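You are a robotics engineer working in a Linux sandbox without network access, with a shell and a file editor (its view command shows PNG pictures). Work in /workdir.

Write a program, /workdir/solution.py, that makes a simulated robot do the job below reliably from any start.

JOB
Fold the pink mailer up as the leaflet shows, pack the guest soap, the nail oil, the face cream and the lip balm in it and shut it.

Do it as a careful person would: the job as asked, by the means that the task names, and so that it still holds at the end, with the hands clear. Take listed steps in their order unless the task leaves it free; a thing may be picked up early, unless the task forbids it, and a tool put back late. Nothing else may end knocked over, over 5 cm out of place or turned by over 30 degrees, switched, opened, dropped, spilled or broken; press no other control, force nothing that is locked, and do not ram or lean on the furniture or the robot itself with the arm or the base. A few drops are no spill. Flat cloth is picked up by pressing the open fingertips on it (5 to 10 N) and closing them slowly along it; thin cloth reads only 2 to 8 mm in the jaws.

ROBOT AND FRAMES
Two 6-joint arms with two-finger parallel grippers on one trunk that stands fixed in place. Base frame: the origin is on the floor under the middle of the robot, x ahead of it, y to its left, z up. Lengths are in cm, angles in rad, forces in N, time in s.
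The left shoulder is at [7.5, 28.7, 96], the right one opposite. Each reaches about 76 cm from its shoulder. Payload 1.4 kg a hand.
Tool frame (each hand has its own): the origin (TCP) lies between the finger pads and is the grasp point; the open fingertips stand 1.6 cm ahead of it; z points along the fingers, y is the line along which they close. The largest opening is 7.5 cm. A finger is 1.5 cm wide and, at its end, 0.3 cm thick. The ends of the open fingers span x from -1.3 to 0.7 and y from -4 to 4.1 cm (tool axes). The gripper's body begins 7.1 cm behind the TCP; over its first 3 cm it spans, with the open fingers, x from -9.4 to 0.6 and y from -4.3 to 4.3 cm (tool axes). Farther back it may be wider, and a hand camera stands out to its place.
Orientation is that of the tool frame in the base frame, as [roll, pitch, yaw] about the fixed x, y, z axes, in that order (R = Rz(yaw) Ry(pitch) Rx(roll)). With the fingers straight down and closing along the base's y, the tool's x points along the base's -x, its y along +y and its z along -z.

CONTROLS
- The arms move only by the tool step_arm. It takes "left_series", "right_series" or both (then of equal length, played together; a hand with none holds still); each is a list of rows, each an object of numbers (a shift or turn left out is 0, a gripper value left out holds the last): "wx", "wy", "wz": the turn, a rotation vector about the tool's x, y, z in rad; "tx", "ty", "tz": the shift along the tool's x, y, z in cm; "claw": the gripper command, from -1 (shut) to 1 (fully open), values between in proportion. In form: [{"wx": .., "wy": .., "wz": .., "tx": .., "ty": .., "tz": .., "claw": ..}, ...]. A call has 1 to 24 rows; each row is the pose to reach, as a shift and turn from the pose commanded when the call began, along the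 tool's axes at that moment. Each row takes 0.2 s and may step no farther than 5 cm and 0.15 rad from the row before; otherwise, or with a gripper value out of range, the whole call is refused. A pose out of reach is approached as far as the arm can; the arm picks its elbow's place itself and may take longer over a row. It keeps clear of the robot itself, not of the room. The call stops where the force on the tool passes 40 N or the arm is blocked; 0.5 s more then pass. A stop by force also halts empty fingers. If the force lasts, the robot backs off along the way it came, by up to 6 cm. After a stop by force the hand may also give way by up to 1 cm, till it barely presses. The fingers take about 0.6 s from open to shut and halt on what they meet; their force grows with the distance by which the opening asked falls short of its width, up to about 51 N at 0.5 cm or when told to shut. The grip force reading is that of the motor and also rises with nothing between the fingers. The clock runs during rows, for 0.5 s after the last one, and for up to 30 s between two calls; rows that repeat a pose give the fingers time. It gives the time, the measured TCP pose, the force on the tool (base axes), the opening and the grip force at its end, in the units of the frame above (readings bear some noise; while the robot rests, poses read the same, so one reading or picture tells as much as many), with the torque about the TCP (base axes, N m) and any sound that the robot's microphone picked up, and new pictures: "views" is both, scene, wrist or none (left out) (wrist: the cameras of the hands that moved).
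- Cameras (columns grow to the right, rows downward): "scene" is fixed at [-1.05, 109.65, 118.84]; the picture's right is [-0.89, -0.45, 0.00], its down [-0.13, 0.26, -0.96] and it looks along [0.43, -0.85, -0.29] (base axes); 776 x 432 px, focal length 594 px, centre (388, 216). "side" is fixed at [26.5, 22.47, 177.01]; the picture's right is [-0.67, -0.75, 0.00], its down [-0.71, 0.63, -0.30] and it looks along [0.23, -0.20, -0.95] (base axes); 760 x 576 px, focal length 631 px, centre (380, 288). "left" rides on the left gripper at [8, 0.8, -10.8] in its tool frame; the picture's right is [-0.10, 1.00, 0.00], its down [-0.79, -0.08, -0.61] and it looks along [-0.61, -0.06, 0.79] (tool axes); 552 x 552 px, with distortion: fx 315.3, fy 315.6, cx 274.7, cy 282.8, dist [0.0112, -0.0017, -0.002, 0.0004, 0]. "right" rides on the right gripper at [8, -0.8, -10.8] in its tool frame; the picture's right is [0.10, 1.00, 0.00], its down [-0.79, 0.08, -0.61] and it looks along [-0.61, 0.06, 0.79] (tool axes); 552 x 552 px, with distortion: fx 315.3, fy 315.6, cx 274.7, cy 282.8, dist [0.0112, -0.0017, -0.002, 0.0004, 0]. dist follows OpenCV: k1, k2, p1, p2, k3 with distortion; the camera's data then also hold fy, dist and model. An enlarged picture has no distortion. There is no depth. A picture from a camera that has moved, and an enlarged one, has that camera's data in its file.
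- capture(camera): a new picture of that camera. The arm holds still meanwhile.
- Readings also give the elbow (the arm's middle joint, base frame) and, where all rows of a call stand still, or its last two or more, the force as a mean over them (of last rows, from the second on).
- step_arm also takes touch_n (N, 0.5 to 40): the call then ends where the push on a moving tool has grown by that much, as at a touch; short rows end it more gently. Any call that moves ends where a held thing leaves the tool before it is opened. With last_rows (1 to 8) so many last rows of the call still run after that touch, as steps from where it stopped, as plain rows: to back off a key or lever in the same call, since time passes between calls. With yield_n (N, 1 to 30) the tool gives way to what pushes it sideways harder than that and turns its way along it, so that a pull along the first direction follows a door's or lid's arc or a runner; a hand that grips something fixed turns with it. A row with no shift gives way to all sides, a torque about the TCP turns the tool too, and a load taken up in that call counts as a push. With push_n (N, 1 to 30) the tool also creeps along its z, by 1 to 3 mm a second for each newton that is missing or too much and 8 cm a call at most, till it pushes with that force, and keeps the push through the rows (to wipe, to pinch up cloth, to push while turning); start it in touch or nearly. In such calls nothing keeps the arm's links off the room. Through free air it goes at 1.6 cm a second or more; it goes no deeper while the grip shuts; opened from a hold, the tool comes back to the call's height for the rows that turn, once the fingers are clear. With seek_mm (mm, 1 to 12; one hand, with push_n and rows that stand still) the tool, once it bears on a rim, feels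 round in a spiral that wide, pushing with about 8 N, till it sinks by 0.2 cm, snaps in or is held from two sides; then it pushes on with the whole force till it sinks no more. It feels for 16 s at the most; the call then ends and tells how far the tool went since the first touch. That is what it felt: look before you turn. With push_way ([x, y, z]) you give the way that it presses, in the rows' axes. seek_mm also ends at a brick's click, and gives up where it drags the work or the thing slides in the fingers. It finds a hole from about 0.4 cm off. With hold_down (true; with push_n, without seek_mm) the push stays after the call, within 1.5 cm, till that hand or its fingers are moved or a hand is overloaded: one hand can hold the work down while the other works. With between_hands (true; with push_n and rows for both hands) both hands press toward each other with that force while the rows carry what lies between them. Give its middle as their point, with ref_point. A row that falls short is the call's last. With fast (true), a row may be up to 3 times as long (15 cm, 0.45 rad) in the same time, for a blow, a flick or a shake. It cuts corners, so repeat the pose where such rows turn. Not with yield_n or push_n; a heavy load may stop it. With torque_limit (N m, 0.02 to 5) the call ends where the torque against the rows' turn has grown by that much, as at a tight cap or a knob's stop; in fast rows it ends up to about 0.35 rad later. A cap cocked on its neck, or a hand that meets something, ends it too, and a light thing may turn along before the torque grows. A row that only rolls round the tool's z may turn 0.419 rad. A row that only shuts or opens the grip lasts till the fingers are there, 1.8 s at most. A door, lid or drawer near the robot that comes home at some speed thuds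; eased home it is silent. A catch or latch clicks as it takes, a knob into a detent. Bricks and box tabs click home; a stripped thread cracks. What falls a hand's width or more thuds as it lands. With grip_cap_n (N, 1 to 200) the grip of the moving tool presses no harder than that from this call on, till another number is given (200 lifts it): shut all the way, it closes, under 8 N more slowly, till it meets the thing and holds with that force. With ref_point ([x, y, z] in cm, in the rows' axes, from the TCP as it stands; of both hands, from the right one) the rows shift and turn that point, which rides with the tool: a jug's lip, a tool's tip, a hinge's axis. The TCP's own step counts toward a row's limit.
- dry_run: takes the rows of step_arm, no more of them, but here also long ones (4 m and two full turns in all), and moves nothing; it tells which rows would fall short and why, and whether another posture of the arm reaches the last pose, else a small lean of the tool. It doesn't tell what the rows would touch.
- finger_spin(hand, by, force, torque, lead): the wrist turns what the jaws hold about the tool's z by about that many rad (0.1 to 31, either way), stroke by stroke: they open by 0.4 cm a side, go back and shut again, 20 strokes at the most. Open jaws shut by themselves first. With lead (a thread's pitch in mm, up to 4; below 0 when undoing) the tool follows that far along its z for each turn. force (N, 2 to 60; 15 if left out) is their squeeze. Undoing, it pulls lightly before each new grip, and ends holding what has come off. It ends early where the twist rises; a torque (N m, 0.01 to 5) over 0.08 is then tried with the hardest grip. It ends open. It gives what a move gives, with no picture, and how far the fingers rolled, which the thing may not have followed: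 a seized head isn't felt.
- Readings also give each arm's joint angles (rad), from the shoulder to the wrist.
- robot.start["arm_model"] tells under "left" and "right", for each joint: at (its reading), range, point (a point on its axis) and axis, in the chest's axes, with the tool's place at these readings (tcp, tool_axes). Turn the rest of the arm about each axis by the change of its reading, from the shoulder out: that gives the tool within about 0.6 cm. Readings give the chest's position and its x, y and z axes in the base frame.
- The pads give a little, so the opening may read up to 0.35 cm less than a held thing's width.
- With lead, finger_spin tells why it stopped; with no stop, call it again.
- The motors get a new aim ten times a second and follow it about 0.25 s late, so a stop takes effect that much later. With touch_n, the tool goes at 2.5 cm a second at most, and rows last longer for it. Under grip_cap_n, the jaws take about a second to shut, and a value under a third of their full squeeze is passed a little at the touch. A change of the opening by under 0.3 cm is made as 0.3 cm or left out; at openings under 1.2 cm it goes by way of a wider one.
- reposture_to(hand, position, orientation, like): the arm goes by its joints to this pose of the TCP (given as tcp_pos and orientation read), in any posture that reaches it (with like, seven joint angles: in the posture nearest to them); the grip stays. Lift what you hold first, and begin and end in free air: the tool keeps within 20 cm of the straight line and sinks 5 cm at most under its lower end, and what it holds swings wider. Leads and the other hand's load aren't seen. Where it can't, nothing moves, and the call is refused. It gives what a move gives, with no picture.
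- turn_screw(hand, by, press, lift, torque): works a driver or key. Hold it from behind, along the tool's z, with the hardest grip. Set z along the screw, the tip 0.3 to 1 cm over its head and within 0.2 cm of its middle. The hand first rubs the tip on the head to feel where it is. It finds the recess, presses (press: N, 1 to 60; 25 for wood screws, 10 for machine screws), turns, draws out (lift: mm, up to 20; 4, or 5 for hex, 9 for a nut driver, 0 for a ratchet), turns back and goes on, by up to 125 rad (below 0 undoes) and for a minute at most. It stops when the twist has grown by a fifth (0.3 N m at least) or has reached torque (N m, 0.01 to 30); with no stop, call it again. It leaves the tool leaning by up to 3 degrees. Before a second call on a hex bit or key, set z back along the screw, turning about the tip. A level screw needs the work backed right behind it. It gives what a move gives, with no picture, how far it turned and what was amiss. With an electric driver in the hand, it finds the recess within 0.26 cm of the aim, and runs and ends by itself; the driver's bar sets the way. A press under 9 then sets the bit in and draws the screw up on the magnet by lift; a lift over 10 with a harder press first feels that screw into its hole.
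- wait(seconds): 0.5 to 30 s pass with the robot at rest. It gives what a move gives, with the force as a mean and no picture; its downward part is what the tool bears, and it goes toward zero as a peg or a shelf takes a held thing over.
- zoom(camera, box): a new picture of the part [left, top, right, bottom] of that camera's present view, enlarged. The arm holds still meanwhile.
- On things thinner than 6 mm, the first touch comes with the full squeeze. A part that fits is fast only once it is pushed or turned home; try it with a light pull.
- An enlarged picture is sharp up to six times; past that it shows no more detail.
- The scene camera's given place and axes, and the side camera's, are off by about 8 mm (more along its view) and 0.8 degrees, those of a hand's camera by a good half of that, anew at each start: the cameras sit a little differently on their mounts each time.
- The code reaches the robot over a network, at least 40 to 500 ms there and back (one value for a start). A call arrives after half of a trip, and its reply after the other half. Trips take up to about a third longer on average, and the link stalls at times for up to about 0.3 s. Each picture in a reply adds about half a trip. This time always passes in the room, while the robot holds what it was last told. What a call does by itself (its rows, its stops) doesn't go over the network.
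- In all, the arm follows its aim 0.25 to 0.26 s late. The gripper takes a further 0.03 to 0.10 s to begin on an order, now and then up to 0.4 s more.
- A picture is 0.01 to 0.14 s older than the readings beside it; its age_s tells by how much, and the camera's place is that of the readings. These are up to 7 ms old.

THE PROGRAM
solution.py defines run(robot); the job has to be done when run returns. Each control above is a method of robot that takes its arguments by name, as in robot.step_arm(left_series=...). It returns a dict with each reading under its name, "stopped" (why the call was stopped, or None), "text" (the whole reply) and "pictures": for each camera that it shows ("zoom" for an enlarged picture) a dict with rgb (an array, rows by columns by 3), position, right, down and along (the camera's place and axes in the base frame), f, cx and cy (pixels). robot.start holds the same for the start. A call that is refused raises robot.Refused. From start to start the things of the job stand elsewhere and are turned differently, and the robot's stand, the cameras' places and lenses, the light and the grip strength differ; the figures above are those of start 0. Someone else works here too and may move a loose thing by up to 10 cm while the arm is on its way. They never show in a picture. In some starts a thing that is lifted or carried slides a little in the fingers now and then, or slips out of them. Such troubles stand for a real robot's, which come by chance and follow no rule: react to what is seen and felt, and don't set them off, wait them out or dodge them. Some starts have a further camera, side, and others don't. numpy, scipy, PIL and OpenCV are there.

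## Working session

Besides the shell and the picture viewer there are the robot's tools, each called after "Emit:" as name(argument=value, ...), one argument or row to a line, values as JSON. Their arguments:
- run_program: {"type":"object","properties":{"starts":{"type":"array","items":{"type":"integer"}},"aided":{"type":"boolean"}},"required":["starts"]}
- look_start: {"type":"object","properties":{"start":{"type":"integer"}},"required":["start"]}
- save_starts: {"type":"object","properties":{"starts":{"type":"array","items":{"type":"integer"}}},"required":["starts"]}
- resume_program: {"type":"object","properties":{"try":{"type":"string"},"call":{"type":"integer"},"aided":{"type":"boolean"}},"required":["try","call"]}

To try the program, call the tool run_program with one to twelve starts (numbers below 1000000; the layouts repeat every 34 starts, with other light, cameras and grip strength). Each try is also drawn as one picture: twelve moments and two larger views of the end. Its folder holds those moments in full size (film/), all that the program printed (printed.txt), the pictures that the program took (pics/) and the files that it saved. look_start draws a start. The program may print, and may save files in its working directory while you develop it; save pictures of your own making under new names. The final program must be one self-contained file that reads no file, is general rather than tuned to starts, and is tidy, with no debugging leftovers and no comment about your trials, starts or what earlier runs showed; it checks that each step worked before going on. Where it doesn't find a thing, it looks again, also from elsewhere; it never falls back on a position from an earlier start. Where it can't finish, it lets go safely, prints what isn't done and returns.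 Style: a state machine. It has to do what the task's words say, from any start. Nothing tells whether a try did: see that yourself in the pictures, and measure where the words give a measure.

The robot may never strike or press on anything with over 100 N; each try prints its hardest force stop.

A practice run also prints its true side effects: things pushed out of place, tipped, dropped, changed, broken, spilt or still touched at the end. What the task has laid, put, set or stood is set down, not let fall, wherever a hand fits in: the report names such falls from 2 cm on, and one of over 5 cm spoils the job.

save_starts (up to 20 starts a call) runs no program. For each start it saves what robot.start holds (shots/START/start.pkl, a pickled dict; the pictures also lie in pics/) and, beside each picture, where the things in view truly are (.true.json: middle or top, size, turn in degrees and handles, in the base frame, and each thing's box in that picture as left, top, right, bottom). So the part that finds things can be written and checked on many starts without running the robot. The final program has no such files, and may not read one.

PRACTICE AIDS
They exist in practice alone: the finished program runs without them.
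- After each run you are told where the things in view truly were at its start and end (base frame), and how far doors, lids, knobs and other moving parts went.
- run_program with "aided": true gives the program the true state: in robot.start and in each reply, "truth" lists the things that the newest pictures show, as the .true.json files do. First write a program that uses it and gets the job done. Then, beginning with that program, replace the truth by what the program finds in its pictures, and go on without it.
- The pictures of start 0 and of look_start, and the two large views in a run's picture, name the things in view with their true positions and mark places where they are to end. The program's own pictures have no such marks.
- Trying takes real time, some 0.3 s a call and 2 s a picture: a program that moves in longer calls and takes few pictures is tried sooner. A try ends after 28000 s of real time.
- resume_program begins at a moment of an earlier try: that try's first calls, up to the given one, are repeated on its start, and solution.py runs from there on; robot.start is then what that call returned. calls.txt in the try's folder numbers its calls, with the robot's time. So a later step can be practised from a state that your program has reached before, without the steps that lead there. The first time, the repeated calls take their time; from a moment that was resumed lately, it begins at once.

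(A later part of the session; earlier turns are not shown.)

```bash
cd /workdir && ls && wc src/*.py
```

```text
dev
lb.sh
lg.sh
mk.sh
pics
rs.sh
runs
shots
solution.py
src
start0
tw.sh
   210   1173   8217 src/a_base.py
   162    948   7727 src/b_box.py
   354   2256  18689 src/c_vision.py
    76    464   3850 src/c_wares.py
   122    889   7114 src/d_room.py
   235   1365  12690 src/e_rig.py
   489   2976  24894 src/f_strokes.py
   151    985   8751 src/g_plan.py
   284   1706  16129 src/h_bench.py
   201   1256  11356 src/i_pack.py
   174    715   7188 src/j_job.py
  2458  14733 126605 total
```

```bash
cd /workdir && cat src/d_room.py src/e_rig.py
```

```text
# ---------------------------------------------------------------- keeping clear

def _hand_balls():
    """Balls that cover a hand: x, y, z and radius in the tool frame, and the finger (-1, 0, 1) that carries each."""
    finger = ((0.15, 0.15, (0.45, -0.45)), (1.0, 0.25, (0.35, -1.1)), (2.0, 0.35, (0.25, -0.75, -1.75)),
              (3.0, 0.52, (0.1, -1.1, -2.3)), (4.0, 0.75, (-0.15, -1.5, -2.95)), (5.5, 1.1, (-0.5, -2.5, -4.5)),
              (7.0, 1.4, (-0.8, -3.2, -5.6, -8.0)))
    balls = [(x, side * radius, TIP - back, radius, side) for back, radius, xs in finger for x in xs for side in (-1, 1)]
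    balls += [(x, y, -8.3, 1.5, 0) for x in (-1, -4.4, -7.8) for y in (-2.9, 0, 2.9)]
    balls += [(-4.4, 0, -12, 3.0, 0), (-4.4, 0, -16.6, 3.3, 0), (8.7, 0, -11.7, 1.7, 0), (5.5, 0, -11.5, 1.0, 0),
              (2.5, 0, -11.5, 1.0, 0)]
    return np.array(balls)


HAND_BALLS = _hand_balls()
WRIST_BALLS = np.array([(6.7, 0, -7.6, 3.7), (6.4, 0, -4.5, 3.2)])
FOREARM_BALLS = np.array([(25, 0, 5.7, 5.2), (20.5, 0, 5.8, 5.2), (15, 0, 5, 5.7), (9, 0, 4.5, 6.8), (2.5, 0, 4.5, 8.4),
                          (-0.5, 0, 0, 6.8)])
UPPER_BALLS = np.array([(0, 0, 0, 6), (0, 0, 7, 5), (0, 0, 13, 4.5), (0, 0, 19, 4.5)])
BALL_RADII = np.r_[HAND_BALLS[:, 3], WRIST_BALLS[:, 3], FOREARM_BALLS[:, 3], UPPER_BALLS[:, 3]]
BEHIND_TIP = np.r_[TIP - HAND_BALLS[:, 2], [20] * len(WRIST_BALLS), [30] * len(FOREARM_BALLS), [60] * len(UPPER_BALLS)]


def hand_balls(pose, opening):
    return apply(pose, HAND_BALLS[:, :3] + np.asarray(opening, float)[..., None, None] / 2 * HAND_BALLS[:, 4:] * EY)


def arm_balls(model, q, opening):
    """The middles of the balls that cover an arm."""
    links = model.links(q)
    return np.concatenate([hand_balls(links[5], opening), apply(links[3], WRIST_BALLS[:, :3]),
                           apply(links[2], FOREARM_BALLS[:, :3]), apply(links[1], UPPER_BALLS[:, :3])], -2)


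def _outer_balls():
    """Enough of the balls to tell how near two arms are."""
    middles, chosen = hand_balls(np.eye(4), WIDE), []
    for k in np.argsort(-HAND_BALLS[:, 3], kind='stable'):
        if all(np.linalg.norm(middles[k] - middles[j]) + HAND_BALLS[k, 3] - HAND_BALLS[j, 3] > 2.5 for j in chosen):
            chosen.append(k)
    return np.r_[chosen, 0, 1, len(HAND_BALLS):len(BALL_RADII)]


OUTER_BALLS = _outer_balls()


def gap_between(balls, others):
    """For each posture of one arm, its smallest gap to the other arm in any of its postures."""
    balls, others, radii = balls[..., OUTER_BALLS, :], others[..., OUTER_BALLS, :].reshape(-1, 3), BALL_RADII[OUTER_BALLS]
    apart = np.unique(np.round(others / 1.5) @ [1e6, 1e3, 1] + np.resize(radii, len(others)) / 10, return_index=True)[1]
    distance = (cdist(balls.reshape(-1, 3), others[apart]) - radii[apart % len(radii)]).min(1)
    return (distance.reshape(balls.shape[:-1]) - radii).min(-1)


def body_gap(balls):
    """For each posture of an arm, its smallest gap to the robot's platform, its mast and its own upper arm."""
    x, y, z = np.moveaxis(balls, -1, 0)
    platform = np.hypot(np.maximum(x - 15.5, 0), np.maximum(np.abs(z - 86) - 4, 0))
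    shoulder, upward = balls[..., -4:-3, :], unit(balls[..., -1:, :] - balls[..., -4:-3, :])
    along = np.clip(((balls - shoulder) * upward).sum(-1, keepdims=True), 0, UPPER_ARM)
    upper_arm = np.linalg.norm(balls - shoulder - along * upward, axis=-1) - 5.5
    return (np.minimum(np.hypot(x + 1, y) - 4, np.where(BEHIND_TIP < 30, np.minimum(platform, upper_arm), 99)) - BALL_RADII).min(-1)


def grid_cells(points):
    cell = np.clip(np.round(np.nan_to_num(points[..., :2]) - GRID[0, 0, :2]), 0, np.array(GRID.shape[:2]) - 1).astype(int)
    return cell[..., 0], cell[..., 1]


class Room:
    """What stands on and around the table, as heights over its grid."""

    def __init__(self):
        self.free = np.zeros(GRID.shape[:2], bool)
        self.set_heights(np.where(GRID[..., 0] > 64, 30.0, 3.5))

    def set_heights(self, heights, goods=()):
        self.heights = heights
        heights = np.max([heights] + [np.where(good.beside(GRID) < 0.5, 3.0, -5) for good in goods], 0)
        self.near = np.array([cv2.dilate(heights.astype(np.float32), disc(radius)) for radius in range(11)])

    def gaps(self, balls):
        """How far each ball is above what lies under it."""
        under = self.near[(np.ceil(BALL_RADII + 0.6).astype(int), *grid_cells(balls))]
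        return np.where(BEHIND_TIP > 30, np.inf, balls[..., 2] - BALL_RADII - TABLE - under)

    def conflicts(self, mailer, places, margin=2, overhang=4.0):
        """For each place, how many points of the mailer would meet something there or lack the table's support."""
        points = apply(on_table(places) @ inv(mailer.pose), mailer.points()[::5])
        base = apply(on_table(places), OUTLINES[0])
        meets = points[..., 2] < TABLE + 1.2 * self.near[(margin, *grid_cells(points))] - 1
        meets |= (points[..., 0] < 17) & (points[..., 2] > 81)
        return meets.sum(-1) + 20 * (self.depth[grid_cells(base)] < -overhang).sum(-1)

    def survey(self, views, mailer):
        """Maps the bare table, its front edge and the board from views of the flat blank and its surroundings."""
        blank = panel_at(apply(inv(mailer.pose), GRID)) != 255
        beside = grown(blank, 2) & ~blank
        table, wood = np.zeros((2, *blank.shape))
        for view in views:
            red, blue, light = tints(view.rgb)
            even = ndimage.gaussian_gradient_magnitude(np.log(light), 1.2) < 0.018
            patches, count = ndimage.label(opened((np.abs(red) < 0.09) & (np.abs(blue) < 0.11) & even & ~view.hidden, 2))
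            pixels = view.project(GRID)[0]
            patches = ndimage.map_coordinates(patches, [pixels[..., 1], pixels[..., 0]], order=0)
            table += (patches > 0) & (np.bincount(patches[beside], minlength=count + 1) > 8)[patches]
            wood += view.from_above(view.wood)
        rows = np.flatnonzero((table > 0).any(0))
        ys, nearest = GRID[0, rows, 1], GRID[(table[:, rows] > 0).argmax(0), 0, 0]
        slopes, starts = np.meshgrid(np.arange(-0.35, 0.35, 0.005), np.arange(12, 45, 0.25))
        behind = nearest - starts[..., None] - slopes[..., None] * ys
        best = ((np.abs(behind) < 0.7).sum(-1) - (behind < -1).sum(-1)).argmax()
        self.depth = GRID[..., 0] - starts.flat[best] - slopes.flat[best] * GRID[..., 1] + 1.0
        self.free = ~grown(~grown((table > 0) | blank, 2), 2) & (self.depth > 0)
        self.free |= grown(self.free, 4) & (self.depth >= 0) & (self.depth < 5) & ~grown(opened((wood > 0.5) & (self.depth > 3), 2), 2)
        low = self.free | (self.depth < 28) | grown(ndimage.binary_fill_holes(grown(opened(wood > 0.5, 1), 1)), 3)
        board = ndimage.uniform_filter(1.0 * ((wood > 0.5) & (self.depth > 2) & (self.depth < 50) & (self.free.sum(0) > 8)), 15)
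        self.board = GRID[board >= 0.9 * board.max()].mean(0)
        heights = np.minimum(3.5 + 2 * ndimage.distance_transform_edt(~low), 30)
        self.set_heights(np.where(self.depth < 0, -5, np.where(self.free, 0, heights)))


# ---------------------------------------------------------------- moving

class Arm:
    """One arm's model, what it was last told, and points around the thing that it carries (in the tool frame)."""

    def __init__(self, hand, start):
        self.hand = hand
        self.read(start)
        picture = start['pictures'][hand]
        camera = shift(*picture['position'])
        camera[:3, :3] = Rotation.from_matrix(np.array([picture[k] for k in ('right', 'down', 'along')]).T).as_matrix()
        self.model = ArmModel(hand, inv(tool_pose(hand, self.q)) @ camera)
        self.balance = WhiteBalance()
        self.lags = [np.array([0.25, 0.84, 0.49, 0.55, 0.46, 0.44]) * DEG]
        self.opening, self.load = self.jaws, None
        self.forget_aim()

    def read(self, reply):
        pose = shift(*reply[f'{self.hand}_tcp_pos'])
        pose[:3, :3] = Rotation.from_euler('xyz', reply[f'{self.hand}_orientation']).as_matrix()
        self.q = joint_angles(self.hand, pose)
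        if np.isnan(self.q).any():
            self.q = np.delete(reply[f'{self.hand}_joint angles'], 2)
        self.jaws = reply[f'{self.hand}_opening']

    def forget_aim(self):
        self.aim, self.told, self.way, self.adrift = self.q, self.q, np.zeros(6), True

    @property
    def pose(self):
        return self.model.tool(self.q, self.way)

    def loaded_pose(self, force):
        return self.model.tool(self.q - UNREAD_GIVE * yielding(self.hand, self.q, force), self.way)

    @property
    def aimed_pose(self):
        return self.model.tool(self.aim)

    def balls(self):
        return arm_balls(self.model, self.q, self.jaws)

    def orders(self, path):
        """The angles to ask for along a path: each joint is led by as much as its friction holds it back."""
        lead = np.median(self.lags, 0) - self.model.errors[ArmModel.BACKLASH]
        orders = []
        for q in path:
            self.way = np.where(np.abs(q - self.aim) > 2e-4, np.sign(q - self.aim), self.way)
            self.aim = q
            orders.append(np.clip(q + lead * self.way, JOINT_LOW + 0.01, JOINT_HIGH - 0.01))
        return np.array(orders)


def strides(poses):
    """The shift and the turn from each pose to the next."""
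    six = as_six(inv(poses[:-1]) @ poses[1:])
    return np.linalg.norm(six[:, :3], axis=1), np.linalg.norm(six[:, 3:], axis=1)


def subdivided(rows, counts):
    """The rows after the first, with each step cut into so many equal ones."""
    return np.concatenate([np.linspace(a, b, int(n) + 1)[1:] for a, b, n in zip(rows[:-1], rows[1:], counts)])


class Rig:
    """Moves the arms along true poses and takes views."""

    def __init__(self, robot):
        self.robot = robot
        self.arms = {hand: Arm(hand, robot.start) for hand in SIDE}
        self.room = Room()
        self.random = np.random.default_rng(0)
        self.reply = robot.start
        self.clicks = 0

    def note(self, reply):
        self.reply = reply
        self.clicks += sum(line.count('click') for line in reply['text'].splitlines() if line.startswith('heard'))
        for arm in self.arms.values():
            arm.read(reply)

    def view(self, hand, picture=None):
        arm = self.arms[hand]
        picture = picture or self.robot.capture(camera=hand)['pictures'][hand]
        balls = np.r_[np.c_[arm.balls(), BALL_RADII + 0.35][BEHIND_TIP < 10],
                      np.c_[self.arms[OTHER[hand]].balls(), BALL_RADII + 0.5]]
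        return View(picture, arm.balance, hand, arm.q, arm.way, arm.model.camera(arm.q, arm.way), balls)

    def wait(self, seconds):
        self.note(self.robot.wait(seconds=float(seconds)))

    def play(self, paths):
        """Runs paths of rows (six joint angles and the opening), one for each hand that moves."""
        length, orders = max(len(path) for path in paths.values()), {}
        for hand, path in paths.items():
            path = np.asarray(path)[np.minimum(np.arange(length), len(path) - 1)]
            if joint_room(path[:, :6]).min() < -0.03:
                raise Trouble(f'the {hand} arm cannot reach')
            orders[hand] = np.c_[self.arms[hand].orders(path[:, :6]), path[:, 6]]
        orders = {hand: orders.get(hand, np.tile([*arm.told, arm.opening], (length, 1))) for hand, arm in self.arms.items()}
        while any(len(rows) for rows in orders.values()):
            orders = self.step(orders)

    def step(self, orders):
        """Makes one call out of the first of these orders and returns those that are left."""
        orders = {hand: np.r_[[[*self.arms[hand].told, self.arms[hand].opening]], rows] for hand, rows in orders.items()}
        far, turned = np.max([strides(tool_pose(hand, rows[:, :6])) for hand, rows in orders.items()], 0)
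        orders = {hand: subdivided(rows, np.ceil(np.maximum(far / 4.6, turned / 0.14) + 1e-6)) for hand, rows in orders.items()}
        series, done = {}, 24
        for hand, rows in orders.items():
            arm, rows = self.arms[hand], rows[:done]
            moves = as_six(inv(tool_pose(hand, arm.told)) @ tool_pose(hand, rows[:, :6]))
            claws = np.clip(2 * rows[:, 6] / WIDE - 1, -1, 1)
            series[f'{hand}_series'] = [dict(zip(('tx', 'ty', 'tz', 'wx', 'wy', 'wz', 'claw'), map(float, row)))
                                        for row in np.c_[moves, claws]]
            arm.told, arm.opening = rows[-1, :6], rows[-1, 6]
        self.note(self.robot.step_arm(**series))
        if self.reply['stopped'] or 'hand out of reach' in self.reply['text']:
            lost_touch = re.search(r'row (\d+).*held thing left', self.reply['stopped'] or '')
            if not lost_touch:
                for arm in self.arms.values():
                    arm.forget_aim()
                raise Trouble(f'a move was cut short: {self.reply["stopped"] or "out of reach"}')
            done = int(lost_touch[1]) - 1
            for arm in self.arms.values():
                arm.told, arm.adrift = arm.q, True
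        return {hand: rows[done:] for hand, rows in orders.items()}

    def grip(self, hand, opening, force):
        """Moves the fingers alone; from now on they squeeze no harder than this force."""
        self.arms[hand].opening = opening
        rows = [{'claw': float(2 * opening / WIDE - 1)}] * 6
        self.note(self.robot.step_arm(**{f'{hand}_series': rows}, grip_cap_n=float(force)))
        if self.reply['stopped']:
            for arm in self.arms.values():
                arm.told, arm.adrift = arm.q, True

    def clearance(self, hand, q, opening, things=()):
        """For each posture, the smallest gap of the arm and its load to the room, the other arm and the things."""
        arm = self.arms[hand]
        balls = arm_balls(arm.model, q, opening)
        gaps = [self.room.gaps(balls).min(-1), body_gap(balls), gap_between(balls, self.arms[OTHER[hand]].balls()) - 1.5]
        gaps += [(thing.distance(balls) - BALL_RADII).min(-1) for thing in things]
        if arm.load is not None:
            gaps += [thing.distance(apply(arm.model.tool(q), arm.load)).min(-1) for thing in things]
        return np.min(gaps, 0)

    def detour(self, hand, ends, size):
        """Random postures between two ends: the hand draws back from each, and swings out by about this much."""
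        model = self.arms[hand].model
        up, back = self.random.uniform(0, [[8], [10]], (2, 2)) * self.random.integers(0, 2, (2, 2))
        drawn = shift(z=up) @ model.tool(ends) @ shift(z=-back)
        near = model.joints(drawn)
        far = model.joints(shift(*size * (self.random.normal(0, 6, (2, 3)) + [-5, 3 * SIDE[hand], 7]).T) @ drawn)
        far = far + self.random.uniform(0, 0.4) * (far[::-1] - far) * self.random.integers(0, 2, (2, 1))
        vias = np.r_[near[:1], far, near[1:]]
        return np.r_[ends[:1], np.clip(vias[np.isfinite(vias).all(1)], JOINT_LOW + 0.06, JOINT_HIGH - 0.06), ends[1:]]

    def route(self, hand, goal, opening, things=(), margin=1.5):
        """Rows through free air to a goal; the fingers take their new opening half way."""
        if joint_room(goal) < 0:
            raise Trouble(f'the {hand} arm cannot reach')
        ends, end_openings = np.array([self.arms[hand].aim, goal]), [self.arms[hand].jaws, opening]
        end_gaps = self.clearance(hand, ends, end_openings, things)
        best, shortest, attempts = None, np.inf, 1500
        for attempt in itertools.takewhile(lambda count: count < attempts, itertools.count()):
            stops = self.detour(hand, ends, self.random.uniform(0, min(0.4 + attempt / 40, 1.8))) if attempt else ends
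            fine = np.r_[stops[:1], subdivided(stops, [12] * (len(stops) - 1))]
            far, turned = strides(tool_pose(hand, fine))
            time = np.r_[0, np.cumsum(np.maximum(far / 3.0, turned / 0.11) + 1e-6)]
            if time[-1] < shortest:
                ticks = np.linspace(0, time[-1], 2 * int(np.ceil(time[-1])) + 1)
                path = np.array([np.interp(ticks, time, column) for column in fine.T]).T
                openings = np.where(ticks < 0.5 * time[-1], *end_openings)
                needed = np.minimum(margin, np.minimum(end_gaps[0] + 0.3 * ticks, end_gaps[1] + 0.3 * ticks[::-1]) - 0.3)
                if (self.clearance(hand, path, openings, things) >= needed).all():
                    best = np.c_[path, np.where(ticks < 0.5 * time[-1], self.arms[hand].opening, opening)][2::2]
                    shortest, attempts = time[-1], min(attempts, attempt + 25 * bool(attempt))
        if best is None:
            raise Trouble(f'the {hand} arm finds no free way')
        return best

    def travel(self, hand, goal, opening=None, things=(), margin=1.5):
        arm = self.arms[hand]
        rows = self.route(hand, goal, arm.opening if opening is None else opening, things, margin)
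        self.play({hand: np.r_[rows, rows[-1:]]})
        if not arm.adrift and len(rows) > 4:
            arm.lags.append((arm.told - arm.q) * arm.way)
        self.anchor(hand)

    def anchor(self, hand):
        """Rows count from the pose last commanded; after one fell short, that pose is set anew."""
        arm = self.arms[hand]
        if arm.adrift:
            pose = tool_pose(hand, arm.told)
            with contextlib.suppress(self.robot.Refused):
                self.note(self.robot.reposture_to(
                    hand=hand, position=pose[:3, 3].tolist(), like=np.insert(arm.told, 2, 0).tolist(),
                    orientation=Rotation.from_matrix(pose[:3, :3]).as_euler('xyz').tolist()))
                arm.adrift = False

    def viewpoints(self, hand, target, distance, things=(), wanted=40):
        """Free postures from which the hand's camera sees the target over the fingers, from as far as it takes."""
        model, found = self.arms[hand].model, np.zeros((0, 6))
        bearing = np.arctan2(target[1] - 30 * SIDE[hand], target[0] - 6)
        for far in distance * 1.18**np.arange(1, 7):
            pitch, lean, roll = self.random.uniform([-60, -40, -100], [25, 40, 100], (1500, 3)).T * DEG
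            tools = turn(EZ, bearing) @ turn(EY, pitch) @ turn(EX, lean) @ turn(EZ, roll) @ DOWN
            sight = self.random.uniform(0.75 * far, far, (1500, 1)) * unit(EZ - self.random.uniform(0.2, 0.48, (1500, 1)) * EY)
            aimed = apply(tools @ model.camera_mount, sight[:, None])[:, 0]
            q = model.joints(shift(*(target - aimed).T) @ tools)
            q = q[ease(q) > 0.1][:8 * wanted]
            if len(q):
                found = np.r_[found, q[self.clearance(hand, q, WIDE, things) > 3.5]]
            if len(found) >= wanted:
                break
        if not len(found):
            raise Trouble(f'the {hand} hand cannot look there')
        return found

    def in_sight(self, cameras, points):
        """Which of the points each camera shows, above the fingers or between them."""
        local = apply(inv(cameras), points)
        x, y = np.moveaxis(local[..., :2] / np.maximum(local[..., 2:], 1), -1, 0)
        return (np.abs(x) < 0.83) & (y > -0.83) & (y < np.where(np.abs(x) < 0.27, 0.7, -0.08))

    def face(self, hand, target, distance, things=(), rate=None):
        """Turns a hand's camera on a target, from the pose that rates best or else from a steep one with a wide view."""
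        arm = self.arms[hand]
        q = self.viewpoints(hand, target, distance, things)[:120]
        cameras, around = arm.model.camera(q), target + distance / 3 * turn(EZ, np.arange(0, 6.2, 0.4))[:, :3, 0]
        scores = rate(cameras) if rate else unit(cameras[:, :3, 3] - target)[:, 2] + self.in_sight(cameras, around).mean(1) / 3
        self.travel(hand, q[np.argmax(scores - 0.08 * np.abs(q - arm.aim).max(1))], WIDE, things, 2.5)
```

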